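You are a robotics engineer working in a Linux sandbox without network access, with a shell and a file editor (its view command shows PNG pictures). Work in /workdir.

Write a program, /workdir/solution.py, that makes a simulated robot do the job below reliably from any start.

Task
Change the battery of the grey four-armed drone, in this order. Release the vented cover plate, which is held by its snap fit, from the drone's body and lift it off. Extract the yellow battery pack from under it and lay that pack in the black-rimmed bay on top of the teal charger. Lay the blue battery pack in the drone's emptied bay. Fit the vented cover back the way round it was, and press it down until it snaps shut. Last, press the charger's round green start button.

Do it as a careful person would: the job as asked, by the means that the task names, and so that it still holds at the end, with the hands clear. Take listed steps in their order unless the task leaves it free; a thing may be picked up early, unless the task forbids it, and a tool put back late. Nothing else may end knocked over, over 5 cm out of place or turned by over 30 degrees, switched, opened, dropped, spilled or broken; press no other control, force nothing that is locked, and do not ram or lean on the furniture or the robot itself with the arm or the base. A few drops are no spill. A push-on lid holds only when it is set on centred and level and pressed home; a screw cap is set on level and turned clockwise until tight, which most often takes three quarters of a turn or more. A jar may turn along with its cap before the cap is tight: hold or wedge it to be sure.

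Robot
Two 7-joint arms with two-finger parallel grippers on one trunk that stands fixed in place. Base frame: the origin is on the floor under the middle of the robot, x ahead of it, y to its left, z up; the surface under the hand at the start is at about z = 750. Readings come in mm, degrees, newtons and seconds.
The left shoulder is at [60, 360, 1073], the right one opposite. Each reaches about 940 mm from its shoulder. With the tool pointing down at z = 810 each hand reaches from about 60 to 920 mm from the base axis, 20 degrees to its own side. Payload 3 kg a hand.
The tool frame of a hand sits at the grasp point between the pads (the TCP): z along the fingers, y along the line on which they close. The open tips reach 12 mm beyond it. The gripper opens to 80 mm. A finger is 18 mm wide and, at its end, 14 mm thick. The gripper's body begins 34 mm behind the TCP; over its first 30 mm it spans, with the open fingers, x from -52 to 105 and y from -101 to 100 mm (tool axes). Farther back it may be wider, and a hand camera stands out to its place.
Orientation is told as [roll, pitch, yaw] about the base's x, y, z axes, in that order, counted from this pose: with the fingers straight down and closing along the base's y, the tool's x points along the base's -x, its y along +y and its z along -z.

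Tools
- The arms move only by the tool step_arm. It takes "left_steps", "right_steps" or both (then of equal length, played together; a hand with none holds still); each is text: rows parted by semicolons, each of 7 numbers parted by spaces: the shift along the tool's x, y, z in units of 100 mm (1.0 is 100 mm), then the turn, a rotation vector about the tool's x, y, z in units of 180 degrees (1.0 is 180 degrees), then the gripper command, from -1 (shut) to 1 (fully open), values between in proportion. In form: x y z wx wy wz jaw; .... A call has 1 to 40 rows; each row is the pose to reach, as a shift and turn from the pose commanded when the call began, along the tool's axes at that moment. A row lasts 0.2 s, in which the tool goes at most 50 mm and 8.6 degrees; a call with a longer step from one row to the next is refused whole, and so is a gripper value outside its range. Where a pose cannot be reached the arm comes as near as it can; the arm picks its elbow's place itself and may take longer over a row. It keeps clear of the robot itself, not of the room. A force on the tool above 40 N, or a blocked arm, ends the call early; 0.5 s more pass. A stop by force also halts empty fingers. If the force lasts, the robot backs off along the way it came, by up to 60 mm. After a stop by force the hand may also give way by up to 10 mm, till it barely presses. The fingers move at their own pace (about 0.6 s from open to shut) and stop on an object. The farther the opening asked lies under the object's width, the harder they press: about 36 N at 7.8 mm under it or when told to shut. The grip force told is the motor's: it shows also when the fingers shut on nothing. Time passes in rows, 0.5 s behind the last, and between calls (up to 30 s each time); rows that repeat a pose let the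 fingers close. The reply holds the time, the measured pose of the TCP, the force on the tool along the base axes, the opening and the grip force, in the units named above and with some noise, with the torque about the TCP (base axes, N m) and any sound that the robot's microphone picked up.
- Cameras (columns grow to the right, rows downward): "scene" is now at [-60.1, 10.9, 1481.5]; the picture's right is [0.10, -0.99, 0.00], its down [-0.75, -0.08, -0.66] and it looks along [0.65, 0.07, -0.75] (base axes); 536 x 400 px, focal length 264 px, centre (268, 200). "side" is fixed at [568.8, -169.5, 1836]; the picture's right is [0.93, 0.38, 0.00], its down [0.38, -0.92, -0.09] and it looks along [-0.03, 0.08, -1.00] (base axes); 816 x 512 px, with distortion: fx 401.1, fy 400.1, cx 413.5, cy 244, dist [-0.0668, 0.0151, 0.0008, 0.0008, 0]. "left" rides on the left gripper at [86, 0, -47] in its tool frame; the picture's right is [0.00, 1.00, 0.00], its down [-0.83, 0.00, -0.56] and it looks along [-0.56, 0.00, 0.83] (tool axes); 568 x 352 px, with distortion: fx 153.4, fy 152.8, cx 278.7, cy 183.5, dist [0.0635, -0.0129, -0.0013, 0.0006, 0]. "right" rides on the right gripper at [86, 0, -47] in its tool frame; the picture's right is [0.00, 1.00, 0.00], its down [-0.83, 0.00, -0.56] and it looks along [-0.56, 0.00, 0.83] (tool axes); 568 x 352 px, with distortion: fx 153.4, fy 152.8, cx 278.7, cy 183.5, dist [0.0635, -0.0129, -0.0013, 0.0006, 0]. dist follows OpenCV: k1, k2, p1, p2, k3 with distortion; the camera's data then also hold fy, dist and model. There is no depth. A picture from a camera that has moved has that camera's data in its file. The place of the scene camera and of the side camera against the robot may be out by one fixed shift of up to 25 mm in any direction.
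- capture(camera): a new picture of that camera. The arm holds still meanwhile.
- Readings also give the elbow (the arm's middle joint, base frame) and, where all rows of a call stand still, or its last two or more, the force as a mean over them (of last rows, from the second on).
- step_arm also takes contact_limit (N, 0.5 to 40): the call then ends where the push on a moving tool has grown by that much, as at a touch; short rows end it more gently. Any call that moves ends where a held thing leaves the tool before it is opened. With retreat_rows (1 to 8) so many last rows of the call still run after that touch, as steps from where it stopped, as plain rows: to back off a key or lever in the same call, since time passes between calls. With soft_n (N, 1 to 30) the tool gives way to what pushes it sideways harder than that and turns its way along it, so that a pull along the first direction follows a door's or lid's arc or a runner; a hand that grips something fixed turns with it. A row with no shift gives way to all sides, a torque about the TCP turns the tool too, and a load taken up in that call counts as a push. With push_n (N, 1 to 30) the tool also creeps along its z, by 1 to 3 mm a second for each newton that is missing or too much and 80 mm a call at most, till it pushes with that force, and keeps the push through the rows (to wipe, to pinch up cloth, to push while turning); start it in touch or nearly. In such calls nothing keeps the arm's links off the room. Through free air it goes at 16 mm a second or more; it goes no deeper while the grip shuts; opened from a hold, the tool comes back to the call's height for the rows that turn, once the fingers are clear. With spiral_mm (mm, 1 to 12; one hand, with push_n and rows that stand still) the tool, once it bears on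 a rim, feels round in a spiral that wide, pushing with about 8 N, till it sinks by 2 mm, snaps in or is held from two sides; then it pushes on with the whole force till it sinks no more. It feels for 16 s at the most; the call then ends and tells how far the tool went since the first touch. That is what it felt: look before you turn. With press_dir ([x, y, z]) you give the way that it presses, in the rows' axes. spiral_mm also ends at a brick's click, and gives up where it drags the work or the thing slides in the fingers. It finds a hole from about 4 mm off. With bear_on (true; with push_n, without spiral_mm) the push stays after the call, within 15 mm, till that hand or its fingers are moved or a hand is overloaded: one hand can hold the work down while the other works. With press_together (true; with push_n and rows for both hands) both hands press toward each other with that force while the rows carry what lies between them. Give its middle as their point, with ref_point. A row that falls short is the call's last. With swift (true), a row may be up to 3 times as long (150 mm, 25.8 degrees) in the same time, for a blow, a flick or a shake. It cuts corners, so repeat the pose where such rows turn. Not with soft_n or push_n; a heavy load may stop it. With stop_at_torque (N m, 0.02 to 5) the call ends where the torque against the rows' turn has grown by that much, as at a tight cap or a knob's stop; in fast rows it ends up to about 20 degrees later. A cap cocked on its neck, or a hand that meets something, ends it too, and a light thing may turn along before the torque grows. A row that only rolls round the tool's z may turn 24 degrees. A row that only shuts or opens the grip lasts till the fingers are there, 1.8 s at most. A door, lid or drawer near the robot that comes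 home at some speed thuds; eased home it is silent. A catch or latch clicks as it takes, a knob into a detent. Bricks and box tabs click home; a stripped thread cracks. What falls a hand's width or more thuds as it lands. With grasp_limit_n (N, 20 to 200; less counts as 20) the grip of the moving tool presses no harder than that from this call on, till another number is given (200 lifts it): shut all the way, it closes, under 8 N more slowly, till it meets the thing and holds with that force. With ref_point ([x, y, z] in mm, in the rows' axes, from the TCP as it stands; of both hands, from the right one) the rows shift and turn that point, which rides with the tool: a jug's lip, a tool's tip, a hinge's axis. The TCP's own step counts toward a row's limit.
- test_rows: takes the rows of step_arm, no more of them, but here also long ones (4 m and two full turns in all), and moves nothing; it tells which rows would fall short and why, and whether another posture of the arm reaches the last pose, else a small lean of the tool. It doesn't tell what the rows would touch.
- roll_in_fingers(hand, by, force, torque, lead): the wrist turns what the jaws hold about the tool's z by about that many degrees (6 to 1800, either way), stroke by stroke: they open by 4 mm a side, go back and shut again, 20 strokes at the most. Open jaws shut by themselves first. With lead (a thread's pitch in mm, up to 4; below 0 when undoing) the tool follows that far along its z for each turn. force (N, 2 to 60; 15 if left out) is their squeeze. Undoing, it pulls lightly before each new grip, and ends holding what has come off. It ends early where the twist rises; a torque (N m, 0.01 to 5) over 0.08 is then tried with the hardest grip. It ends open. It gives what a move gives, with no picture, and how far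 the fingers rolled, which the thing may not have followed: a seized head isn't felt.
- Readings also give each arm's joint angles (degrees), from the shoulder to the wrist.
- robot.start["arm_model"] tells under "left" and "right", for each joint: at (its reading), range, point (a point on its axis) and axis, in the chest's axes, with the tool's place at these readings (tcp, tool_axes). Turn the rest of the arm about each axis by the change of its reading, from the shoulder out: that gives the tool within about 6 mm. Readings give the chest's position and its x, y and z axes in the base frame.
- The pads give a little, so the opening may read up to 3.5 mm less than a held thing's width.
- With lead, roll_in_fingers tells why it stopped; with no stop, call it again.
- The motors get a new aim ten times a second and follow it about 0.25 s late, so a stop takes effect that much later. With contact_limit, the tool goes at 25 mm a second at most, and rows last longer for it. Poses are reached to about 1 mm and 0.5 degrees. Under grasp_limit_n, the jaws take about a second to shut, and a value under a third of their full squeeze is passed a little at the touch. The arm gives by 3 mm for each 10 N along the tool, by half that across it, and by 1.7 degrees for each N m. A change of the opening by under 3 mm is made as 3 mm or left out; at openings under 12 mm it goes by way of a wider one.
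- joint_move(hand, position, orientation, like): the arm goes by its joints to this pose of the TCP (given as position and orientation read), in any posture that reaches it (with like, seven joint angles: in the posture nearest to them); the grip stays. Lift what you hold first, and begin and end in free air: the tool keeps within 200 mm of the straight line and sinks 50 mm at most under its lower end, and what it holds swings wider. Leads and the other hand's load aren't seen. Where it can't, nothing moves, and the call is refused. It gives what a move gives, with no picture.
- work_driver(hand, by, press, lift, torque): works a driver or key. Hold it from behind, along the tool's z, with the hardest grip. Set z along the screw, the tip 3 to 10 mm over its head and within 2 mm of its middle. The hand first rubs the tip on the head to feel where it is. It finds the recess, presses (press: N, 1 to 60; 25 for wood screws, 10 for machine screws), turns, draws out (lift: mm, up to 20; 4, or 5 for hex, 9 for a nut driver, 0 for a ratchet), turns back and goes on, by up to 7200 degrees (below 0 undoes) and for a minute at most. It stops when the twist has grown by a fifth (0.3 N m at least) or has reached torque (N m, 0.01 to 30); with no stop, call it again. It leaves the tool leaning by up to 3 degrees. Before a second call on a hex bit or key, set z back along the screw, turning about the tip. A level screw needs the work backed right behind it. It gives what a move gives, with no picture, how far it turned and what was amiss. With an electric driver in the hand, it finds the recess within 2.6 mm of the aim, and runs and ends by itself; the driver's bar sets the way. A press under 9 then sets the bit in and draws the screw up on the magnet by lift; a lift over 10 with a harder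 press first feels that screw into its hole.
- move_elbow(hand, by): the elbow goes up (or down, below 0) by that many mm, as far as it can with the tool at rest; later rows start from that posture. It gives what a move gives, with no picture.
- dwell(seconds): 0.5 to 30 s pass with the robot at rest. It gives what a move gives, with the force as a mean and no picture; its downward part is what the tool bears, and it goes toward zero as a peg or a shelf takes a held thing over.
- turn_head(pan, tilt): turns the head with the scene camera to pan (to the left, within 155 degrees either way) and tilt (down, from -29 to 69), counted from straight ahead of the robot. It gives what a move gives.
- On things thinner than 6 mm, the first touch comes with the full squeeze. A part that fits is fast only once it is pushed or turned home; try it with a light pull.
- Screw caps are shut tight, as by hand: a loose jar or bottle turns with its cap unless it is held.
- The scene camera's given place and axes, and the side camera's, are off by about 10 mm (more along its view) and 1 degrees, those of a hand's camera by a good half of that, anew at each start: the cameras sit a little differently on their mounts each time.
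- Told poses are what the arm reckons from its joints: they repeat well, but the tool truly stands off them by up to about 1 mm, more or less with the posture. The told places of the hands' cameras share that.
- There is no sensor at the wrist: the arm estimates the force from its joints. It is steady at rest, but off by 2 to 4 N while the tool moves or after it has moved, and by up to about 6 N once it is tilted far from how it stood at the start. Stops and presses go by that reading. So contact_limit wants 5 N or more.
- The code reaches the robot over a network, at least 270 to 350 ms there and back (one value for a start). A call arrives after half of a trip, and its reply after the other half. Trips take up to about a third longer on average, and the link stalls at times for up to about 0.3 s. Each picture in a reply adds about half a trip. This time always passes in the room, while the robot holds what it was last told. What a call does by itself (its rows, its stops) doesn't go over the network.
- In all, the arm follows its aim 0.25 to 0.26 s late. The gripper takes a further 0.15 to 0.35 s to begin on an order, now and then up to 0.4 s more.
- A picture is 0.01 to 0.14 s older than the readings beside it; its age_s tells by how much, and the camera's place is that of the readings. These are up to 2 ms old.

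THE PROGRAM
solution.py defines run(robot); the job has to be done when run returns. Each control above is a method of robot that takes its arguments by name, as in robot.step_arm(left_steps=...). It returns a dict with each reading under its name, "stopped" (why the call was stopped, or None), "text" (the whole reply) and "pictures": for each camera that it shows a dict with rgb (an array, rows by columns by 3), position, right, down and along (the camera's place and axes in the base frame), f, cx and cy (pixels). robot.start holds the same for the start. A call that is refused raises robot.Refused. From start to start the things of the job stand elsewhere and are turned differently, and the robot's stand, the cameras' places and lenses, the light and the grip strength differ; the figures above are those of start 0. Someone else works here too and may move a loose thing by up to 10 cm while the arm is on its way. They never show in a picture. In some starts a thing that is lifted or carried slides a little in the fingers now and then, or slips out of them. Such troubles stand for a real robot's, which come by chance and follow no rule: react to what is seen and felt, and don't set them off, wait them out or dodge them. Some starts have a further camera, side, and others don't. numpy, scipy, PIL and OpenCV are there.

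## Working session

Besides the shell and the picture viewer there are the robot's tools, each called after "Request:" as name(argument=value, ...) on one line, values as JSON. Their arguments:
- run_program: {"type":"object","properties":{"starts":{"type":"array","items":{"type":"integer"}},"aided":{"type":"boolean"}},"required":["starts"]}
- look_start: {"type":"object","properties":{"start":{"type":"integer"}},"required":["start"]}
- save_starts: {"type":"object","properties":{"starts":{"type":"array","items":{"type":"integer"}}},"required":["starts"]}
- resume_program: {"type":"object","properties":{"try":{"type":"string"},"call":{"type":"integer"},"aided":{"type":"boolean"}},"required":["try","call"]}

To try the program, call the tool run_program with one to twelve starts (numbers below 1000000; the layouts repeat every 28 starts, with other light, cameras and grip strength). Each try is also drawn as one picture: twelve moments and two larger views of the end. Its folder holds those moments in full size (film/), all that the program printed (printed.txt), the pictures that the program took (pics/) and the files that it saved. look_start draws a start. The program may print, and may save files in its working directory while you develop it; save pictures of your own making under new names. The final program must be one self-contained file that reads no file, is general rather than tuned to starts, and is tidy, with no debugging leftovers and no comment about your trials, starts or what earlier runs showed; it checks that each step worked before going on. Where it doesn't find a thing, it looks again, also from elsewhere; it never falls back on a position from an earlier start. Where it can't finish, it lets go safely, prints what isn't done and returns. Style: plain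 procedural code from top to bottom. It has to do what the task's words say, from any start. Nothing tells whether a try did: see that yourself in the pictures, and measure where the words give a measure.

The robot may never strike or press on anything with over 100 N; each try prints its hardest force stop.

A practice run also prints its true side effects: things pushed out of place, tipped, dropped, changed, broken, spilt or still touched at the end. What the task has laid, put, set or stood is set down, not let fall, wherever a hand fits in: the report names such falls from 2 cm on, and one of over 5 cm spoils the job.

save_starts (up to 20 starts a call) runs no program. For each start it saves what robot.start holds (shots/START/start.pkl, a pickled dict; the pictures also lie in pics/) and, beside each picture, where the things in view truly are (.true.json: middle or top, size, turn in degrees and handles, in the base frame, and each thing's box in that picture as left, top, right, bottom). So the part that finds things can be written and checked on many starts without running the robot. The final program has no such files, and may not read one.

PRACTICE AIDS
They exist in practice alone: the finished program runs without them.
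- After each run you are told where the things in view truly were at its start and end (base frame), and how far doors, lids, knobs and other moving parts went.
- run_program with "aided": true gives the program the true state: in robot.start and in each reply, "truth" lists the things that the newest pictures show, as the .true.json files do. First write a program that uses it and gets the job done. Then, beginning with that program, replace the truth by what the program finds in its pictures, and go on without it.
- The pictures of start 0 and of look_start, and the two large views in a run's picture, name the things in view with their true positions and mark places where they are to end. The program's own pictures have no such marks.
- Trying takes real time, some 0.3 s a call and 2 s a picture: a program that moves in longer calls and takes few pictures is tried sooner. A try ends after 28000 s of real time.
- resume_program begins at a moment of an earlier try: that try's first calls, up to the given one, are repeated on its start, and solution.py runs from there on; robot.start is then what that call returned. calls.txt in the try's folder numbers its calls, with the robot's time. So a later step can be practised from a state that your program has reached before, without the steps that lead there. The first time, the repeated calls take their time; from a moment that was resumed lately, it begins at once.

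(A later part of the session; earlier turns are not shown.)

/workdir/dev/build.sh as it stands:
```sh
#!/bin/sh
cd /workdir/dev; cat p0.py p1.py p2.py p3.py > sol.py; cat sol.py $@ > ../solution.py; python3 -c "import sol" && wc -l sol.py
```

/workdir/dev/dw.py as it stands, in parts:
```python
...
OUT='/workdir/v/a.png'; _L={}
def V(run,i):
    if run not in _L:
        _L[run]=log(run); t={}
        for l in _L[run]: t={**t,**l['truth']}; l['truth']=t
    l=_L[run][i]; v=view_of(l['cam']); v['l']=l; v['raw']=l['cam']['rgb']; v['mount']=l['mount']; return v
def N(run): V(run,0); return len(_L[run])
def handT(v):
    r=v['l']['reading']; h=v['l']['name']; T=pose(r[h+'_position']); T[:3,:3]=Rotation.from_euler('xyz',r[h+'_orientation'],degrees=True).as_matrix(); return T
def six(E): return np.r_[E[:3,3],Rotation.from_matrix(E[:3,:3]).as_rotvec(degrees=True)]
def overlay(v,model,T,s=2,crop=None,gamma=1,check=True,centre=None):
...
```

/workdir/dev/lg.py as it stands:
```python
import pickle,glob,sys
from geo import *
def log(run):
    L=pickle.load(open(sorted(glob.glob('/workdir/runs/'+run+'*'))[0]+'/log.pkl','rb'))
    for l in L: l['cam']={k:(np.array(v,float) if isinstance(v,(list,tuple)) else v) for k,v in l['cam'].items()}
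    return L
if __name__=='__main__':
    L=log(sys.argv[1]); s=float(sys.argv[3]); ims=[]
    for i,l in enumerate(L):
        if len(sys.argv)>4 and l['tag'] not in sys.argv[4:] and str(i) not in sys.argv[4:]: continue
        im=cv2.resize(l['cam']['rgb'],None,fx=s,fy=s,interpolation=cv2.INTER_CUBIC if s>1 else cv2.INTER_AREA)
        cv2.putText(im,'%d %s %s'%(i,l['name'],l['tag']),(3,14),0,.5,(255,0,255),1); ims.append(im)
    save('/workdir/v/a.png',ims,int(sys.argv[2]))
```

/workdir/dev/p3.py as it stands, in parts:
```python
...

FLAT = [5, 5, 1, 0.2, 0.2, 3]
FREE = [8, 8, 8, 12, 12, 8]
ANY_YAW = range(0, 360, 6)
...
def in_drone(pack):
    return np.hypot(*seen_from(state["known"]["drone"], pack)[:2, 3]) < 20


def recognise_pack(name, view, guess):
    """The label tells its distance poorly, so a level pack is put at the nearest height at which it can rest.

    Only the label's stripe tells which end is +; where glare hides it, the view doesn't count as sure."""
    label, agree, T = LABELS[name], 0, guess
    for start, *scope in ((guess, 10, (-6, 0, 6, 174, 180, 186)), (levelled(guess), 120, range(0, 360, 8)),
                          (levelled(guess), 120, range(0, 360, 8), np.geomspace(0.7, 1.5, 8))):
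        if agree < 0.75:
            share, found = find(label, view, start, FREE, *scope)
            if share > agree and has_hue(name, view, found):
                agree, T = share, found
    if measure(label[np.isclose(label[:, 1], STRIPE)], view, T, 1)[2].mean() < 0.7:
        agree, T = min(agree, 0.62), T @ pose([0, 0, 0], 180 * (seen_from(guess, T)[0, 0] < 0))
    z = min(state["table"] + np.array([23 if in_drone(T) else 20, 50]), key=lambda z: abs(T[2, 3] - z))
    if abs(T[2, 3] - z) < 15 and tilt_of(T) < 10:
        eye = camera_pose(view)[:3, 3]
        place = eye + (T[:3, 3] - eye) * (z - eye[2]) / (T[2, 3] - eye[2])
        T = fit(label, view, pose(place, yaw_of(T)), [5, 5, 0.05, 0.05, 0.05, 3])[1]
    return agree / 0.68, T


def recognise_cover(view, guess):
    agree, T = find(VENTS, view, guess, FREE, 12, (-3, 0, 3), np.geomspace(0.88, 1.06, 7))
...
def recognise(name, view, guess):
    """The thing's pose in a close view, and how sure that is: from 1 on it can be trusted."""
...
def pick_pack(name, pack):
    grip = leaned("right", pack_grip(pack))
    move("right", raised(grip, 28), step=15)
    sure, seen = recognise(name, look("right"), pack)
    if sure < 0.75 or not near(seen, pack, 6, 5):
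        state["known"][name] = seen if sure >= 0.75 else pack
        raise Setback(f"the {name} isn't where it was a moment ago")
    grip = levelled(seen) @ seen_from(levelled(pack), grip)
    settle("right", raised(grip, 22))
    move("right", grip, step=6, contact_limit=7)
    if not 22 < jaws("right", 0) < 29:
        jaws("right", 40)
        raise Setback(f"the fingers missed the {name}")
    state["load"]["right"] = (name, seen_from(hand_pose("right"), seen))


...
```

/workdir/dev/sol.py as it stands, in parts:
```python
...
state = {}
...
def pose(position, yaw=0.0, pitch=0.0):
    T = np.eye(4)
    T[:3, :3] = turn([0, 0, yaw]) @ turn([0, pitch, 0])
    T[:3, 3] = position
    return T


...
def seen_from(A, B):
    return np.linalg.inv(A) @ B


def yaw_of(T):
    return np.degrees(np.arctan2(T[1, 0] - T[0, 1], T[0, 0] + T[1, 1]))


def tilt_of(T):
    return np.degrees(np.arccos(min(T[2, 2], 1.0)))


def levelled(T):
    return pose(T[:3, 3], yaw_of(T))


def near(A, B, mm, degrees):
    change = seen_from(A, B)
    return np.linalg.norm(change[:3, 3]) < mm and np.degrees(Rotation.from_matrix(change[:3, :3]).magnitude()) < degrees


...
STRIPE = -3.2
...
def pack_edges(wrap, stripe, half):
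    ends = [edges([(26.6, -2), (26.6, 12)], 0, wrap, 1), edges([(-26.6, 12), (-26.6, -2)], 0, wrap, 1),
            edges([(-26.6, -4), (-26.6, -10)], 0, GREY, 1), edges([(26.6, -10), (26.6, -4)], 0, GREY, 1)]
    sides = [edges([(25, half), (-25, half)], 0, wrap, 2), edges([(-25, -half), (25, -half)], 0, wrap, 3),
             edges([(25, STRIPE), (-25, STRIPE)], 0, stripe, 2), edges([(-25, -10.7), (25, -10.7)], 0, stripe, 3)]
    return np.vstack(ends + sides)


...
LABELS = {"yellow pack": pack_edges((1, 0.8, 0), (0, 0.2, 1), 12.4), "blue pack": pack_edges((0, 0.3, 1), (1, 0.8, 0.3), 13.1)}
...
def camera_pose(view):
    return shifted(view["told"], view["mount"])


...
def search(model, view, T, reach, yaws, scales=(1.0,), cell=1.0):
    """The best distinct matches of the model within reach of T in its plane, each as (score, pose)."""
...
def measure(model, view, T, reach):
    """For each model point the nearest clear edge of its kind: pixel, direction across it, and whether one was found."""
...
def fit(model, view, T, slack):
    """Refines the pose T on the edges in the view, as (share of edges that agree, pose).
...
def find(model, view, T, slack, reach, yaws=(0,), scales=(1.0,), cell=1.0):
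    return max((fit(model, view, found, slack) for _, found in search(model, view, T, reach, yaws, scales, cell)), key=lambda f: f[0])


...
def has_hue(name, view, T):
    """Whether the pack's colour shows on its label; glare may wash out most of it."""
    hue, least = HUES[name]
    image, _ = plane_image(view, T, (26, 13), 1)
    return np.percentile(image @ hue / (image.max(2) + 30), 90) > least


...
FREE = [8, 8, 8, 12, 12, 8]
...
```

View /workdir/v/a.png

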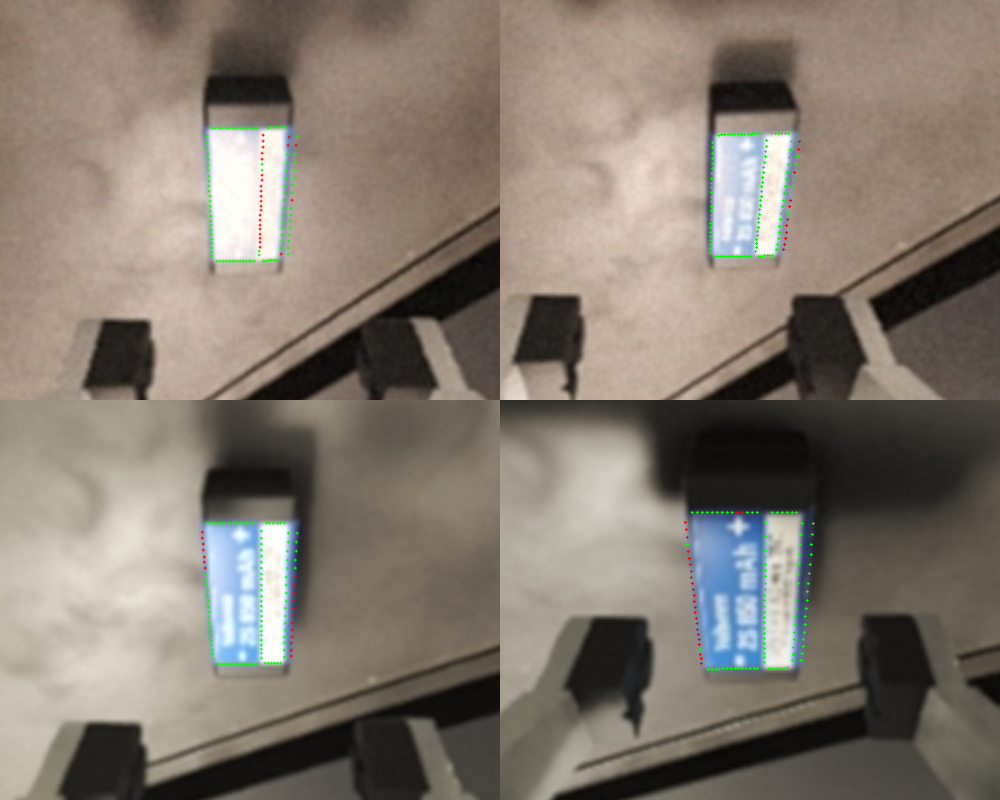

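```bash
cd /workdir/dev; cat > /tmp/q2.py <<'E'
import sys; sys.path.insert(0,'/workdir/dev')
from dw import *
import os
rows=[]
for d in sorted(glob.glob('/workdir/runs/03[019]_start*')):
    run=os.path.basename(d)
    try: n=N(run)
    except Exception as e: continue
    k=0
    for i in range(n):
        v=V(run,i); l=v['l']
        if l['name']!='right' or 'blue battery pack' not in l['truth']: continue
        t=l['truth']['blue battery pack']; c=np.array(t['centre'])
        if c[2]>761: continue
        H=handT(v)
        if np.hypot(*(H[:2,3]-c[:2]))>12 or H[2,3]>845 or H[2,3]<780: continue
        k+=1
        if k>3: continue
        g=pose([*c[:2],770],t['yaw']); r=[]
        for half in (12.2,12.5,12.8,13.1):
            lab=pack_edges((0,0.3,1),(1,0.8,0.3),half)
            a,T=find(lab,v,g,[5,5,.05,.05,.05,3],6); a2,T2=find(lab,v,g,FREE,10,(-6,0,6))
            r+=[a,a2,T2[2,3]-770,tilt_of(T2)]
        rows.append(r)
    _ = __import__('dw')._L.pop(run)
R=np.array(rows); print(len(R))
for j,h in enumerate((12.2,12.5,12.8,13.1)):
    B=R[:,4*j:4*j+4]; print(h,'level',np.percentile(B[:,0],[0,5,50]),'free',np.percentile(B[:,1],[0,5,50]),'dz',np.percentile(B[:,2],[0,5,50,95,100]),'tilt',np.percentile(B[:,3],[50,95,100]))
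E
time python3 /tmp/q2.py
```

```text
62
12.2 level [0.64 0.65 0.81] free [0.73 0.78 0.9 ] dz [-4.5  -3.34  3.19  5.53  6.31] tilt [2.48 4.08 4.44]
12.5 level [0.59 0.68 0.88] free [0.73 0.76 0.93] dz [-6.   -4.54  1.74  3.72  4.5 ] tilt [2.01 3.07 3.59]
12.8 level [0.61 0.67 0.91] free [0.73 0.76 0.94] dz [-7.21 -5.85  0.41  2.23  4.1 ] tilt [1.93 2.89 3.27]
13.1 level [0.65 0.66 0.89] free [0.75 0.77 0.95] dz [-8.59 -7.22 -1.03  0.73  3.01] tilt [1.56 3.53 4.27]
real	1m18.439s
user	1m17.799s
sys	0m0.552s
```

```bash
cd /workdir/dev; python3 - <<'E'
s=open('p3.py').read()
s=s.replace("""            if share > agree and has_hue(name, view, found):
""","""            if share > agree and (start is guess or has_hue(name, view, found)):
""")
old=s[s.index("    if abs(T[2, 3] - z) < 15 and tilt_of(T) < 10:"):s.index("    return agree / 0.68, T")]
new='''    if abs(T[2, 3] - z) < 15:
        eye = camera_pose(view)[:3, 3]
        place = eye + (T[:3, 3] - eye) * (z - eye[2]) / (T[2, 3] - eye[2])
        share, level = fit(label, view, pose(place, yaw_of(T)), [5, 5, 0.05, 0.05, 0.05, 3])
        T = level if tilt_of(T) < 10 or share > 0.65 else T
'''
s=s.replace(old,new)
s=s.replace("if sure < 0.75 or not near(seen, pack, 6, 5):","if sure < 0.75 or not near(levelled(seen), levelled(pack), 6, 5):")
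open('p3.py','w').write(s)
E
./build.sh dbg.py; cat > /tmp/q3.py <<'E'
import sys; sys.path.insert(0,'/workdir/dev')
from dw import *
state.update(table=750.,known={'drone':pose([364,169,804],-102)})
for run,idx,g in (('039_start46',(21,22,24,27,31,35,47),pose([299.7,-200,769.9],-47.5)),('039_start45',range(18,33),pose([294.5,-197.2,763.4],-26.7,20))):
    for i in idx:
        s,T=recognise('blue pack',V(run,i),g); print(run,i,'%.2f'%s,six(T))
E
python3 /tmp/q3.py
```

```text
1055 sol.py
039_start46 21 1.35 [ 299.77 -199.91  770.     -0.     -0.    -47.74]
039_start46 22 0.91 [ 298.81 -200.03  770.      0.      0.    -47.48]
039_start46 24 0.91 [ 298.65 -200.14  770.      0.      0.    -47.64]
039_start46 27 0.91 [ 298.69 -200.16  770.      0.      0.    -47.46]
039_start46 31 0.91 [ 298.96 -199.95  770.      0.      0.    -47.41]
039_start46 35 0.91 [ 298.64 -200.19  770.      0.      0.    -47.5 ]
039_start46 47 0.91 [ 298.54 -200.1   770.      0.      0.    -47.66]
039_start45 18 1.28 [ 292.98 -196.47  762.54    2.27   16.58  -25.82]
039_start45 19 1.25 [ 294.36 -197.15  763.06    1.19   20.85  -25.48]
039_start45 20 1.26 [ 295.02 -197.75  765.59    2.43   12.94  -27.37]
039_start45 21 1.26 [ 294.15 -197.13  762.78    1.71   20.86  -25.37]
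039_start45 22 1.22 [ 294.91 -197.35  764.98    2.61   12.89  -27.04]
039_start45 23 1.27 [ 294.18 -197.28  763.15    3.69   19.11  -26.17]
039_start45 24 1.25 [ 294.68 -197.68  765.06    2.86   12.84  -27.07]
039_start45 25 1.26 [ 294.12 -197.1   762.85    3.27   20.74  -25.43]
039_start45 26 1.28 [ 294.71 -197.59  765.3     2.32   13.31  -26.88]
039_start45 27 1.28 [ 294.64 -197.58  763.94    1.87   19.58  -25.81]
039_start45 28 1.25 [ 295.39 -197.75  765.54    1.88   13.    -27.18]
039_start45 29 1.22 [ 293.86 -196.99  762.46    4.08   21.04  -25.76]
039_start45 30 1.27 [ 295.02 -197.65  765.46    1.67   12.9   -26.72]
039_start45 31 1.32 [ 293.1  -196.66  770.     -0.     -0.    -26.67]
039_start45 32 1.29 [ 293.03 -196.68  770.     -0.     -0.    -26.72]
```

```bash
cd /workdir/dev; python3 - <<'E'
s=open('p3.py').read()
old=s[s.index("    label, agree, T = LABELS[name], 0, guess\n"):s.index("    return agree / 0.68, T")]
new='''    label, agree, T = LABELS[name], 0, guess
    for reach, *scope in ((10, (-6, 0, 6, 174, 180, 186)), (120, range(0, 360, 8)), (120, range(0, 360, 8), np.geomspace(0.7, 1.5, 8))):
        if agree < 0.75:
            share, found = find(label, view, levelled(guess), FREE, reach, *scope)
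            if share > agree and (reach == 10 or has_hue(name, view, found)):
                agree, T = share, found
    if measure(label[np.isclose(label[:, 1], STRIPE)], view, T, 1)[2].mean() < 0.7:
        agree, T = min(agree, 0.62), T @ pose([0, 0, 0], 180 * (seen_from(guess, T)[0, 0] < 0))
    z = min(state["table"] + np.array([23 if in_drone(T) else 20, 50]), key=lambda z: abs(T[2, 3] - z))
    if abs(T[2, 3] - z) < 15:
        eye = camera_pose(view)[:3, 3]
        place = pose(eye + (T[:3, 3] - eye) * (z - eye[2]) / (T[2, 3] - eye[2]), yaw_of(T))
        if tilt_of(T) < 10:
            T = fit(label, view, place, LEVEL)[1]
        else:
            share, level = find(label, view, place, LEVEL, 10)
            T = level if share > 0.65 else T
'''
s=s.replace(old,new)
s=s.replace("FLAT = [5, 5, 1, 0.2, 0.2, 3]\n","LEVEL = [5, 5, 0.05, 0.05, 0.05, 3]\nFLAT = [5, 5, 1, 0.2, 0.2, 3]\n")
open('p3.py','w').write(s)
E
./build.sh dbg.py; python3 /tmp/q3.py; python3 c.py 039 45 "== lay the blue" 1; grep -n "spot(blue" ../runs/039_start45/notes.txt
```

```text
1058 sol.py
039_start46 21 1.35 [ 299.77 -199.91  770.     -0.     -0.    -47.74]
039_start46 22 0.91 [ 298.81 -200.03  770.      0.      0.    -47.48]
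039_start46 24 0.91 [ 298.65 -200.14  770.      0.      0.    -47.64]
039_start46 27 0.91 [ 298.69 -200.16  770.      0.      0.    -47.46]
039_start46 31 0.91 [ 298.96 -199.95  770.      0.      0.    -47.41]
039_start46 35 0.91 [ 298.64 -200.19  770.      0.      0.    -47.5 ]
039_start46 47 0.91 [ 298.54 -200.1   770.      0.      0.    -47.66]
039_start45 18 1.32 [ 293.11 -196.67  770.     -0.     -0.    -26.6 ]
039_start45 19 1.33 [ 293.33 -196.48  770.     -0.     -0.    -26.51]
039_start45 20 1.44 [ 293.   -196.37  770.     -0.     -0.    -26.73]
039_start45 21 1.38 [ 293.5  -196.7   770.     -0.      0.    -26.67]
039_start45 22 1.46 [ 293.52 -196.27  770.     -0.     -0.01  -26.7 ]
039_start45 23 1.38 [ 293.3  -196.61  770.     -0.     -0.    -26.62]
039_start45 24 1.46 [ 293.25 -196.61  770.     -0.     -0.01  -26.68]
039_start45 25 1.35 [ 293.22 -196.54  770.     -0.     -0.    -26.4 ]
039_start45 26 1.46 [ 292.97 -196.35  770.     -0.     -0.    -26.57]
039_start45 27 1.33 [ 293.34 -196.85  770.     -0.      0.    -26.77]
039_start45 28 1.42 [ 293.35 -196.38  769.99   -0.     -0.    -26.72]
039_start45 29 1.36 [ 293.27 -196.54  770.     -0.      0.    -26.69]
039_start45 30 1.42 [ 293.06 -196.37  769.99   -0.     -0.01  -26.56]
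039_start45 31 1.32 [ 293.09 -196.67  770.     -0.     -0.    -26.68]
039_start45 32 1.30 [ 293.03 -196.68  770.     -0.     -0.    -26.72]
== lay the blue pack in the drone @88
91:    spot(blue pack) -> [ 308. -198.  770.    0.    0.  -30.]  2.2s
```

```bash
cd /workdir/dev; cat > /tmp/q4.py <<'E'
import sys; sys.path.insert(0,'/workdir/dev')
from dw import *
import os,re,dw
rng=np.random.default_rng(int(sys.argv[1])); tot=0; E=[]
for d in sorted(glob.glob('/workdir/runs/03[019]_start*'))[int(sys.argv[1])::2]:
    run=os.path.basename(d); L=open(d+'/notes.txt').read().split('\n'); i=None
    for l in L:
        m=re.search(r'capture \w+ #(\d+)',l)
        if m: i=int(m.group(1))
        m=re.search(r'recognise\((\w+) pack',l)
        if not m: continue
        v=V(run,i); tr=v['l']['truth']; t=tr.get(m.group(1)+' battery pack')
        if t is None: continue
        b=tr['drone battery bay']; state.update(table=750.,known={'drone':pose([*b['top'][:2],804],b['yaw'])})
        T0=pose(np.array(t['centre'])+[0,0,10],t['yaw'])
        g=T0@pose([*rng.uniform(-15,15,2),0],rng.uniform(-6,6))
        s,T=recognise(m.group(1)+' pack',v,g); e=six(seen_from(T0,T)); tot+=1; E.append(e)
        if s<1 or np.hypot(*e[:2])>4 or abs(e[2])>2 or abs(e[3:]).max()>3: print(run,i,m.group(1),'%.2f'%s,e,t.get('tilt'),flush=True)
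    dw._L.pop(run,None)
print(tot)
E
(python3 /tmp/q4.py 0 > /tmp/o0 & python3 /tmp/q4.py 1 > /tmp/o1; wait); cat /tmp/o0 /tmp/o1
```

```text
030_start17 24 blue 0.91 [ 0.77 -2.43 -0.   -0.    0.   -0.1 ] 0
030_start17 27 blue 0.91 [ 0.13 -2.91 -0.   -0.    0.   -0.24] 0
030_start20 19 blue 0.91 [ 0.84 -0.72 -0.    0.    0.    0.4 ] 0
030_start23 13 yellow 1.13 [ 8.03 -1.74  0.    0.   -0.   -0.29] 0
030_start25 13 yellow 1.23 [-6.25  0.63  0.    0.    0.    0.17] 0
031_start29 24 blue 1.19 [-0.37  4.77 -0.   -0.   -0.    0.34] 0
031_start35 12 yellow 1.26 [-4.39 -0.06  0.    0.   -0.   -0.94] 0
031_start39 16 yellow 1.13 [ 8.99  0.36  0.    0.   -0.   -0.2 ] 0
039_start41 12 yellow 1.17 [-10.35  -0.16   0.    -0.    -0.    -0.8 ] 0
039_start41 18 blue 0.91 [-0.94 -0.09 -0.   -0.    0.   -0.48] 0
039_start45 24 blue 1.15 [ 9.63 -1.27 -0.   -0.   -0.    0.37] 0
159
030_start18 18 blue 0.91 [ 0.74 -1.23 -0.   -0.    0.    0.4 ] 0
030_start26 12 yellow 1.20 [ 6.45 -0.87  0.   -0.    0.   -1.19] 0
031_start28 19 blue 0.91 [ 0.41 -1.36 -0.   -0.    0.   -0.02] 0
031_start28 24 blue 1.17 [ 6.36 -0.93 -0.   -0.    0.   -0.84] 0
031_start30 19 blue 0.91 [ 0.17  0.21 -0.    0.    0.   -1.04] 0
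031_start32 19 blue 1.16 [ 7.84  0.82 -0.   -0.    0.    0.05] 0
031_start38 18 blue 1.21 [ 7.56 -0.78 -0.   -0.   -0.   -0.01] 0
039_start28 18 blue 0.91 [ 0.59 -2.19 -0.    0.    0.   -0.79] 0
039_start28 23 blue 1.22 [ 6.93 -1.14 -0.    0.    0.   -1.3 ] 0
039_start40 12 yellow 1.20 [ 7.57 -0.74  0.   -0.   -0.   -0.23] 0
039_start46 22 blue 0.91 [-1.51 -0.24 -0.    0.    0.    0.53] 0
039_start46 24 blue 0.91 [-1.54 -0.43 -0.    0.    0.    0.4 ] 0
039_start46 27 blue 0.91 [-1.5  -0.41 -0.   -0.    0.    0.55] 0
039_start46 31 blue 0.91 [-1.48 -0.08  0.   -0.    0.    0.58] 0
039_start46 35 blue 0.91 [-1.51 -0.44 -0.   -0.    0.    0.45] 0
039_start46 38 blue 0.91 [-1.17 -0.32 -0.   -0.    0.    0.34] 0
039_start46 40 blue 0.91 [-1.5  -0.39 -0.   -0.    0.    0.44] 0
039_start46 43 blue 0.81 [ 5.95 -0.21 -0.    0.    0.    0.46] 0
039_start46 47 blue 0.91 [-1.64 -0.49  0.   -0.    0.    0.34] 0
139
```

```bash
cd /workdir/dev; python3 - <<'E'
s=open('p3.py').read()
old=s[s.index("        if tilt_of(T) < 10:\n"):s.index("    return agree / 0.68, T")]
new='''        share, level = find(label, view, place, LEVEL, 12)
        T = level if tilt_of(T) < 10 or share > 0.65 else T
'''
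s=s.replace(old,new)
s=s.replace("in ((10, (-6, 0, 6, 174, 180, 186)), (120","in ((20, (-6, 0, 6, 174, 180, 186)), (120").replace("reach == 10","reach < 120")
s=s.replace("LEVEL = [5, 5, 0.05, 0.05, 0.05, 3]\n","").replace("place, LEVEL, 12)","place, [5, 5, 0.05, 0.05, 0.05, 3], 12)")
open('p3.py','w').write(s)
E
./build.sh dbg.py; (python3 /tmp/q4.py 0 > /tmp/o0 & python3 /tmp/q4.py 1 > /tmp/o1; wait); cat /tmp/o0 /tmp/o1
```

```text
1054 sol.py
030_start17 24 blue 0.91 [ 0.77 -2.43 -0.   -0.    0.   -0.11] 0
030_start17 27 blue 0.91 [ 0.13 -2.91 -0.   -0.    0.   -0.23] 0
030_start20 19 blue 0.91 [ 0.84 -0.72 -0.    0.    0.    0.4 ] 0
030_start27 22 blue 1.11 [  1.15 -12.85  -0.     0.     0.    -0.36] 0
031_start29 12 yellow 1.35 [-7.87 -0.99  0.   -0.   -0.    0.52] 0
039_start41 18 blue 0.91 [-0.94 -0.08 -0.   -0.    0.   -0.48] 0
159
030_start18 18 blue 0.91 [ 0.74 -1.24 -0.   -0.    0.    0.41] 0
031_start28 19 blue 0.91 [ 0.41 -1.36 -0.   -0.    0.   -0.02] 0
031_start30 19 blue 0.91 [ 0.16  0.21 -0.    0.    0.   -1.04] 0
039_start28 18 blue 0.91 [ 0.59 -2.19 -0.    0.    0.   -0.79] 0
039_start46 22 blue 0.91 [-1.51 -0.24 -0.    0.    0.    0.53] 0
039_start46 24 blue 0.91 [-1.55 -0.42 -0.    0.    0.    0.36] 0
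039_start46 27 blue 0.91 [-1.5  -0.41 -0.   -0.    0.    0.55] 0
039_start46 31 blue 0.91 [-1.48 -0.08  0.   -0.    0.    0.6 ] 0
039_start46 35 blue 0.91 [-1.51 -0.44 -0.   -0.    0.    0.44] 0
039_start46 38 blue 0.91 [-1.17 -0.3  -0.   -0.    0.    0.37] 0
039_start46 40 blue 0.91 [-1.5  -0.39 -0.   -0.    0.    0.43] 0
039_start46 43 blue 0.91 [-1.36 -0.37 -0.   -0.    0.    0.68] 0
039_start46 47 blue 0.91 [-1.65 -0.49  0.   -0.    0.    0.33] 0
139
```

```bash
cd /workdir/dev; cat > /tmp/q5.py <<'E'
import sys; sys.path.insert(0,'/workdir/dev')
from dw import *
ims=[]
for run,i,nm in (('030_start27',22,'blue'),('031_start29',12,'yellow')):
    v=V(run,i); tr=v['l']['truth']; t=tr[nm+' battery pack']; lab=LABELS[nm+' pack']
    b=tr['drone battery bay']; state.update(table=750.,known={'drone':pose([*b['top'][:2],804],b['yaw'])})
    T0=pose(np.array(t['centre'])+[0,0,10],t['yaw']); rng=np.random.default_rng(0); worst=(0,T0)
    for k in range(14):
        g=T0@pose([*rng.uniform(-15,15,2),0],rng.uniform(-6,6)); s,T=recognise(nm+' pack',v,g); e=six(seen_from(T0,T))
        a,F=find(lab,v,g,FREE,20,(-6,0,6,174,180,186))
        print(run,six(seen_from(T0,g))[[0,1,5]],'%.2f'%s,e,'free %.2f'%a,six(seen_from(T0,F)))
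        if np.hypot(*e[:2])>worst[0]: worst=(np.hypot(*e[:2]),T)
    ims.append(overlay(v,lab,worst[1],3,(500,400)))
cv2.imwrite(OUT,np.hstack(ims)[...,::-1])
E
python3 /tmp/q5.py
```

```text
030_start27 [ 4.11 -6.91 -5.51] 1.11 [ 1.22 -0.95 -0.   -0.    0.    0.71] free 0.76 [ 4.66 -1.66 -7.9  -2.87 -5.34 -0.25]
030_start27 [-14.5    9.4    4.95] 1.13 [  1.14 -12.85  -0.     0.     0.    -0.36] free 0.77 [ 4.65 -1.67 -7.88 -3.08 -5.28 -0.29]
030_start27 [3.2  6.88 0.52] 1.13 [  1.13 -12.86  -0.     0.     0.    -0.39] free 0.77 [ 4.64 -1.66 -7.85 -3.08 -5.26 -0.28]
030_start27 [13.05  9.48 -5.97] 1.13 [ 1.22 -0.95 -0.   -0.    0.    0.68] free 0.77 [ 4.64 -1.67 -7.85 -3.05 -5.23 -0.29]
030_start27 [ 10.72 -13.99   2.76] 1.11 [ 1.22 -0.94 -0.   -0.    0.    0.69] free 0.76 [ 4.63 -1.65 -7.84 -2.89 -5.28 -0.23]
030_start27 [-9.73 10.9   0.5 ] 1.11 [ 1.22 -0.94 -0.   -0.    0.    0.7 ] free 0.76 [ 4.63 -1.66 -7.83 -2.97 -5.26 -0.26]
030_start27 [-6.01 -2.32 -5.66] 1.13 [ 1.22 -0.95 -0.   -0.    0.    0.69] free 0.77 [ 4.63 -1.66 -7.84 -2.96 -5.26 -0.27]
030_start27 [-11.27   5.12   1.77] 1.11 [  1.13 -12.85  -0.     0.     0.    -0.38] free 0.76 [ 4.65 -1.66 -7.88 -2.83 -5.33 -0.23]
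030_start27 [ 3.46 -3.49  5.97] 1.13 [ 1.22 -0.95 -0.   -0.    0.    0.69] free 0.77 [ 4.65 -1.67 -7.88 -3.02 -5.28 -0.29]
030_start27 [14.43  5.57  1.81] 1.11 [ 1.22 -0.94 -0.   -0.    0.    0.68] free 0.76 [ 4.65 -1.66 -7.87 -2.9  -5.29 -0.25]
030_start27 [ 5.65 -3.33 -4.38] 1.13 [ 1.22 -0.95 -0.   -0.    0.    0.68] free 0.77 [ 4.63 -1.67 -7.84 -3.07 -5.23 -0.28]
030_start27 [ 6.64  0.76 -2.28] 1.13 [  1.12 -12.86  -0.     0.     0.    -0.39] free 0.77 [ 4.66 -1.66 -7.9  -3.05 -5.31 -0.29]
030_start27 [-0.42 11.68  5.21] 1.13 [ 1.22 -0.95 -0.   -0.    0.    0.67] free 0.77 [ 4.64 -1.67 -7.87 -2.97 -5.27 -0.28]
030_start27 [-4.27  2.15 -2.14] 1.11 [ 1.22 -0.94 -0.   -0.    0.    0.69] free 0.76 [ 4.63 -1.67 -7.83 -3.04 -5.21 -0.31]
031_start29 [ 4.11 -6.91 -5.51] 1.35 [-7.87 -0.99  0.   -0.   -0.    0.53] free 0.92 [ 2.93 -0.62  3.82  0.03 -2.67  0.34]
031_start29 [-14.5    9.4    4.95] 1.35 [-7.87 -0.99  0.   -0.   -0.    0.53] free 0.92 [ 2.92 -0.62  3.81  0.04 -2.68  0.34]
031_start29 [3.2  6.88 0.52] 1.35 [-7.87 -0.99  0.   -0.   -0.    0.52] free 0.92 [ 2.92 -0.62  3.81  0.03 -2.67  0.34]
031_start29 [13.05  9.48 -5.97] 1.35 [-7.87 -0.99  0.   -0.   -0.    0.53] free 0.92 [ 2.93 -0.62  3.82  0.04 -2.68  0.33]
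031_start29 [ 10.72 -13.99   2.76] 1.35 [-7.87 -0.99  0.   -0.   -0.    0.54] free 0.92 [ 2.94 -0.62  3.83  0.04 -2.68  0.35]
031_start29 [-9.73 10.9   0.5 ] 1.35 [-7.87 -0.99  0.   -0.   -0.    0.52] free 0.92 [ 2.92 -0.62  3.81  0.03 -2.67  0.33]
031_start29 [-6.01 -2.32 -5.66] 1.35 [-7.87 -0.99  0.   -0.   -0.    0.53] free 0.92 [ 2.93 -0.62  3.82  0.03 -2.68  0.34]
031_start29 [-11.27   5.12   1.77] 1.35 [-7.87 -0.99  0.   -0.   -0.    0.53] free 0.92 [ 2.93 -0.62  3.82  0.02 -2.67  0.34]
031_start29 [ 3.46 -3.49  5.97] 1.35 [-7.87 -0.99  0.   -0.   -0.    0.53] free 0.92 [ 2.93 -0.62  3.82  0.04 -2.68  0.34]
031_start29 [14.43  5.57  1.81] 1.35 [-7.87 -0.99  0.   -0.   -0.    0.53] free 0.92 [ 2.93 -0.62  3.82  0.03 -2.67  0.34]
031_start29 [ 5.65 -3.33 -4.38] 1.35 [-7.87 -0.99  0.   -0.   -0.    0.53] free 0.92 [ 2.93 -0.62  3.82  0.04 -2.68  0.34]
031_start29 [ 6.64  0.76 -2.28] 1.34 [-7.87 -0.99  0.   -0.   -0.    0.53] free 0.91 [ 2.92 -0.62  3.81  0.04 -2.67  0.33]
031_start29 [-0.42 11.68  5.21] 1.35 [-7.87 -0.99  0.   -0.   -0.    0.53] free 0.92 [ 2.92 -0.62  3.81  0.03 -2.67  0.33]
031_start29 [-4.27  2.15 -2.14] 1.34 [-7.87 -0.99  0.   -0.   -0.    0.54] free 0.91 [ 2.92 -0.62  3.81  0.04 -2.67  0.33]
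```

View /workdir/v/a.png

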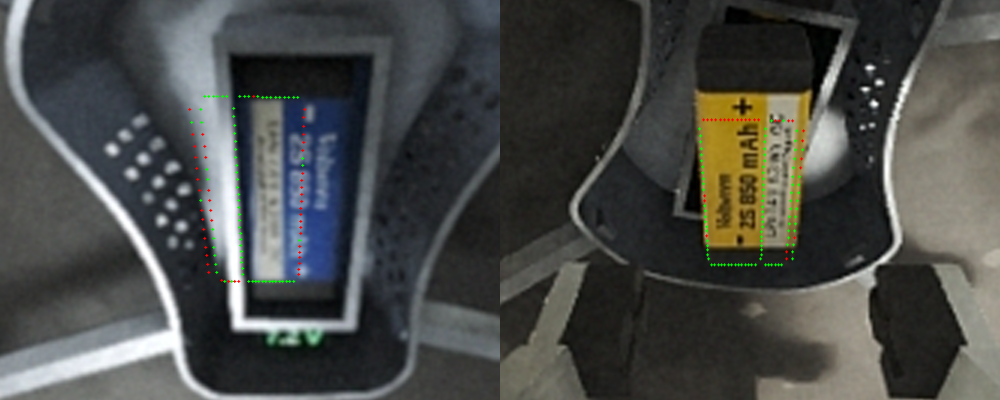

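```bash
cd /workdir/dev; python3 - <<'E'
s=open('p3.py').read()
s=s.replace("""        share, level = find(label, view, place, [5, 5, 0.05, 0.05, 0.05, 3], 12)
""","""        share, level = max(fit(label, view, place, LEVEL), find(label, view, place, LEVEL, 12), key=lambda f: f[0])
""")
s=s.replace("FLAT = [5, 5, 1, 0.2, 0.2, 3]\n","LEVEL = [5, 5, 0.05, 0.05, 0.05, 3]\nFLAT = [5, 5, 1, 0.2, 0.2, 3]\n")
open('p3.py','w').write(s)
E
./build.sh dbg.py; (python3 /tmp/q4.py 0 > /tmp/o0 & python3 /tmp/q4.py 1 > /tmp/o1; wait); cat /tmp/o0 /tmp/o1; python3 /tmp/q3.py | tail -15 | head -4
```

```text
1055 sol.py
030_start17 24 blue 0.91 [ 0.77 -2.43 -0.   -0.    0.   -0.1 ] 0
030_start17 27 blue 0.91 [ 0.13 -2.91 -0.   -0.    0.   -0.24] 0
030_start20 19 blue 0.91 [ 0.84 -0.72 -0.    0.    0.    0.4 ] 0
030_start27 22 blue 1.11 [  1.15 -12.85  -0.     0.     0.    -0.36] 0
031_start29 12 yellow 1.35 [-7.87 -0.99  0.   -0.   -0.    0.52] 0
039_start41 18 blue 0.91 [-0.94 -0.09 -0.   -0.    0.   -0.48] 0
159
030_start18 18 blue 0.91 [ 0.74 -1.23 -0.   -0.    0.    0.4 ] 0
031_start28 19 blue 0.91 [ 0.41 -1.36 -0.   -0.    0.   -0.02] 0
031_start30 19 blue 0.91 [ 0.17  0.2  -0.    0.    0.   -1.04] 0
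039_start28 18 blue 0.91 [ 0.59 -2.19 -0.    0.    0.   -0.79] 0
039_start46 22 blue 0.91 [-1.51 -0.24 -0.    0.    0.    0.53] 0
039_start46 24 blue 0.91 [-1.55 -0.42 -0.    0.    0.    0.37] 0
039_start46 27 blue 0.91 [-1.5  -0.41 -0.   -0.    0.    0.55] 0
039_start46 31 blue 0.91 [-1.48 -0.08  0.   -0.    0.    0.58] 0
039_start46 35 blue 0.91 [-1.51 -0.44 -0.   -0.    0.    0.45] 0
039_start46 38 blue 0.91 [-1.17 -0.32 -0.   -0.    0.    0.34] 0
039_start46 40 blue 0.91 [-1.5  -0.39 -0.   -0.    0.    0.44] 0
039_start46 43 blue 0.91 [-1.36 -0.37 -0.   -0.    0.    0.68] 0
039_start46 47 blue 0.91 [-1.64 -0.49  0.   -0.    0.    0.34] 0
139
039_start45 18 1.32 [ 293.11 -196.67  770.     -0.     -0.    -26.6 ]
039_start45 19 1.33 [ 293.33 -196.48  770.     -0.     -0.    -26.51]
039_start45 20 1.44 [ 293.   -196.37  770.     -0.     -0.    -26.73]
039_start45 21 1.38 [ 293.5  -196.7   770.     -0.      0.    -26.68]
```

```bash
cd /workdir; python3 dev/c.py 039 42 "== release" 150 | cut -c1-150
```

```text
== release the cover and lift it off @31
32 L 406 68 840.1|0 0 -100  o79.9  
34 L 406 94 836.3|0 -0 -100  o79.9  
35 left #10 y[415,119,790] -90 t0 b[408,-334,760] -150 t0 d[415,119,753] -102 t v[419,121,796] -90 t0
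 (cover) -> 1.35 [ 414.4 120.4 803.9 0. -0.1 -102.2] 1.8s
36 R 484 -202 875.8|-0 0 100  o56.0  
38 R 544 14 832.7|0 -20 142  o56.0  
39 L 406 94 811.7|0 -0 -101  o79.9  
40 L 406 93 812.6|0 0 -101  o79.9  
41 L 407 94 798.4|0 -0 -100  o79.9  
42 L 407 94 798.8|-0 -0 -100  o68.9  pop
43 R 528 28 777.2|-0 -20 143  o56.0  
44 R 528 28 777.1|0 -20 142  o31.8  
45 L 406 94 809.6|0 -0 -101  o68.9  
46 L 411 93 809.4|0 -0 -101  o68.9  
47 R 528 28 777.1|-0 -20 143  o55.9  
48 R 547 13 843.0|-0 -20 143  o55.9  
49 R 484 -201 875.1|-0 0 100  o55.9  
50 L 411 92 822.2|0 0 -101  o68.9  
51 L 414 127 822.7|0 0 -100  o68.9  
52 L 417 163 822.3|-0 -0 -101  o68.9  
53 L 420 198 822.6|0 -0 -100  o68.9  
54 L 422 234 809.3|-0 0 -101  o68.9  
55 L 423 317 806.0|-0 0 -101  o68.9  
== lay the yellow pack in the charger @55
56 R 484 -200 875.0|-0 0 100  o45.8  
58 R 415 119 840.1|0 0 77  o45.8  
59 right #11 y[413,120,790] -90 t0 v[434,345,803] -91 t1
 (yellow pack) -> 1.27 [413.5 118.8 800.9 0. -0. -90.1] 0.4s
61 R 414 119 842.0|0 -0 90  o45.8  
62 right #12 v[434,344,803] -91 t1
 (yellow pack) -> 1.39 [413.4 118.9 800.9 0. -0. -90.2] 0.4s
63 R 413 119 830.2|0 -0 90  o45.8  
64 right #13 v[435,344,803] -91 t1
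 (yellow pack) -> 1.35 [413.6 118.5 800.9 0. -0. -90.2] 0.4s
65 R 414 118 823.8|-0 0 90  o45.8  
66 R 415 118 824.1|0 -0 90  o45.8  
67 R 414 119 801.6|0 0 90  o45.8  
68 R 414 119 801.8|0 0 90  o25.2  
69 R 413 119 832.0|0 0 90  o25.2  
71 R 443 -103 832.6|-0 -0 90  o0.0  held thing left the tool; t
!! the yellow pack slipped out of the fingers
== lay the yellow pack in the charger @71
72 R 443 -103 832.6|-0 -0 90  o45.5  
74 right #14 y[438,-56,760] -90 t0
 (yellow pack) -> 1.38 [438.2 -56.8 770.9 -0. -0. -90.7] 1.8s
76 R 438 -57 831.9|0 0 89  o45.5  
77 right #15 v[434,345,803] -91 t1
 (yellow pack) -> 1.40 [437.9 -56.7 770.9 0. -0. -90.4] 0.3s
78 R 438 -57 800.1|0 0 90  o45.5  
79 right #16 v[434,344,803] -91 t1
 (yellow pack) -> 1.47 [437.9 -56.6 770.9 -0. -0. -90.3] 0.3s
80 R 438 -56 794.2|0 0 90  o45.5  
81 R 438 -57 794.1|0 0 90  o45.5  
82 R 439 -57 772.2|0 0 90  o45.5  
83 R 439 -57 772.3|0 0 90  o25.2  
84 R 438 -57 831.6|0 0 90  o25.2  
86 R 464 -262 832.0|0 -0 90  o0.0  held thing left the tool; t
!! the yellow pack slipped out of the fingers
== lay the yellow pack in the charger @86
87 R 464 -262 832.1|0 0 90  o46.2  
89 right #17 y[460,-216,760] -90 t0 d[414,119,753] -102 t
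 (yellow pack) -> 1.33 [ 460.1 -217.4 770.9 -0. -0. -90. ] 2.3s
91 R 460 -218 832.2|0 0 90  o46.2  
92 right #18 v[434,345,803] -91 t1
 (yellow pack) -> 1.34 [ 460. -217.1 770.9 -0. -0. -90.1] 0.3s
93 R 461 -217 800.2|0 -0 90  o46.2  
94 right #19 v[434,344,803] -91 t1
 (yellow pack) -> 1.47 [ 459.8 -217.3 770.9 0. -0. -90.1] 0.3s
95 R 459 -217 793.8|0 0 90  o46.2  
96 R 460 -217 794.0|0 0 90  o46.2  
97 R 460 -217 771.6|0 0 90  o46.2  
98 R 460 -217 772.1|-0 0 90  o25.2  
99 R 460 -218 832.1|-0 0 90  o25.2  
101 R 478 -346 831.8|0 -0 90  o25.2  
103 R 835 -348 854.6|0 0 90  o25.2  
104 right #20 y[835,-347,842] -90 t0 v[434,344,803] -91 t0
 (charger) -> 1.41 [ 861.4 -394.7 778.9 0.2 -0.1 -90.2] 0.6s
 pack_in_hand() -> [ -0. -0.4 -1.4 -0.6 0.3 179.8] 0.3s
105 R 861 -394 825.6|-1 0 90  o25.2  
106 right #21 y[861,-393,813] -90 t0
 (charger) -> 1.35 [ 861.3 -394.1 779.5 0.1 -0.2 -90.1] 0.7s
 pack_in_hand() -> [ -0. 0.2 -1.3 -0.7 0.2 179.8] 0.3s
107 R 861 -394 815.3|-1 0 90  o25.2  
108 R 861 -394 802.0|-1 0 90  o25.2  force on the tool changed b
109 R 861 -395 802.0|-1 0 90  o44.2  
110 R 861 -395 832.1|-1 0 90  o44.2  
112 R 831 -354 853.0|-0 0 90  o44.2  
113 right #22 y[861,-394,790] -90 t0
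 (charger) -> 1.24 [ 861.1 -394.6 778.7 0.2 -0.1 -90.2] 0.9s
 (yellow pack) -> 1.27 [ 861. -394.9 800.9 0. -0. -90.4] 0.5s
115 R 461 -354 852.0|-0 -0 90  o44.2  
== lay the blue pack in the drone @115
116 R 462 -354 851.9|-0 -0 90  o47.2  
117 scene #23
 spot(blue pack) -> [ 416. -342. 770. 0. 0. -150.] 2.3s
119 R 416 -342 832.4|-0 -0 30  o47.2  
120 right #24
 (blue pack) -> 1.47 [ 408. -335. 770.9 -0. -0. -150.6] 0.3s
121 R 408 -336 799.8|-0 0 30  o47.2  
122 right #25
 (blue pack) -> 1.46 [ 408.1 -334.7 770.9 -0. -0. -150.6] 0.2s
123 R 409 -334 794.7|0 0 30  o47.2  
124 R 408 -336 793.6|0 0 30  o47.2  
125 R 408 -334 771.8|-0 -0 30  o47.2  
126 R 408 -334 772.0|-0 -0 30  o25.2  
127 R 407 -335 832.4|-0 -0 30  o25.2  
129 R 416 -50 830.7|0 0 120  o25.2  
131 R 420 143 846.2|0 0 77  o25.2  
132 right #26 b[419,144,835] -103 t1 v[434,345,803] -91 t0
 (drone) -> 1.51 [ 413.4 118.2 804.8 -0.1 0. -102.4] 0.6s
 pack_in_hand() -> [ 0.2 0.2 -0.9 -0.8 0.3 179.7] 0.4s
133 R 414 118 820.3|-0 -0 78  o25.2  
134 right #27 b[414,118,809] -102 t0 v[434,344,803] -91 t0
 (drone) -> 1.09 [ 413.8 118.2 805. -0.1 0. -102.4] 0.7s
 pack_in_hand() -> [ 0.2 -0.4 -0.9 -0.6 0.3 179.6] 0.3s
135 R 412 119 808.5|-1 0 78  o25.2  
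136 R 414 118 808.7|-0 0 78  o25.2  
137 R 413 118 792.3|-0 0 78  o25.2  force on the tool changed b
138 R 414 117 792.4|-0 0 78  o33.0  
139 R 413 117 832.3|-0 0 78  o33.2  
141 R 419 143 845.0|0 0 77  o33.2  
142 right #28 b[413,118,763] -102 t0
 (drone) -> 1.70 [ 414.2 117.7 805.1 -0.1 0. -102. ] 0.5s
 (blue pack) -> 1.32 [ 413. 116.6 773.9 -0. -0. -102.1] 0.3s
== snap the cover back on @142
143 L 420 316 807.1|-0 0 -100  o68.9  
145 right #29 v[431,344,804] -91 t0
 (drone) -> 1.71 [ 414.3 117.7 805. -0.1 0. -102. ] 0.7s
147 R 485 -202 876.1|0 0 100  o33.2  
148 L 419 232 809.4|-0 -0 -100  o64.3  
149 L 419 233 832.8|-0 -0 -100  o64.3  
150 L 419 196 833.2|-0 -0 -100  o64.3  
151 L 417 167 831.8|-0 0 -100  o42.3  held thing left the tool; t
152 L 417 167 832.0|-0 0 -100  o0.0  
!! the cover slipped out of the fingers
== snap the cover back on @152
153 L 417 167 832.0|-0 0 -100  o79.9  
155 L 422 201 832.3|-0 0 -100  o79.9  
156 left #30 v[429,210,782] -95 t22
 (cover) -> 1.36 [ 424.4 213.4 790.5 6.2 -21.1 -107.9] 7.1s
158 L 424 222 831.5|0 0 -105  o79.9  
159 left #31
 (cover) -> 1.40 [ 424.3 213.4 790.6 6.1 -20.8 -107.8] 0.5s
160 L 415 196 819.1|6 -21 -106  o79.9  
161 L 415 197 819.0|5 -21 -106  o79.9  
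162 L 415 191 805.8|5 -21 -106  o79.9  
163 L 414 192 806.0|5 -21 -106  o58.9  
164 L 414 192 820.7|5 -21 -106  o58.9  
165 L 420 232 821.3|0 0 -100  o58.8  
```

```bash
cd /workdir/dev; python3 - <<'E'
s=open('p3.py').read()
old=s[s.index("        share, level = max(fit("):s.index("    return agree / 0.68, T")]
new='''        if tilt_of(T) < 10:
            T = fit(label, view, place, LEVEL)[1]
        else:
            share, level = find(label, view, place, LEVEL, 10)
            T = level if share > 0.65 else T
'''
s=s.replace(old,new)
open('p3.py','w').write(s)
E
./build.sh dbg.py; (python3 /tmp/q4.py 0 > /tmp/o0 & python3 /tmp/q4.py 1 > /tmp/o1; wait); cat /tmp/o0 /tmp/o1 | grep -v " 0.91 "; python3 /tmp/q3.py | tail -15 | head -4
```

```text
1058 sol.py
159
139
039_start45 18 1.32 [ 293.11 -196.67  770.     -0.     -0.    -26.6 ]
039_start45 19 1.33 [ 293.33 -196.48  770.     -0.     -0.    -26.51]
039_start45 20 1.44 [ 293.   -196.37  770.     -0.     -0.    -26.73]
039_start45 21 1.38 [ 293.5  -196.7   770.     -0.      0.    -26.67]
```

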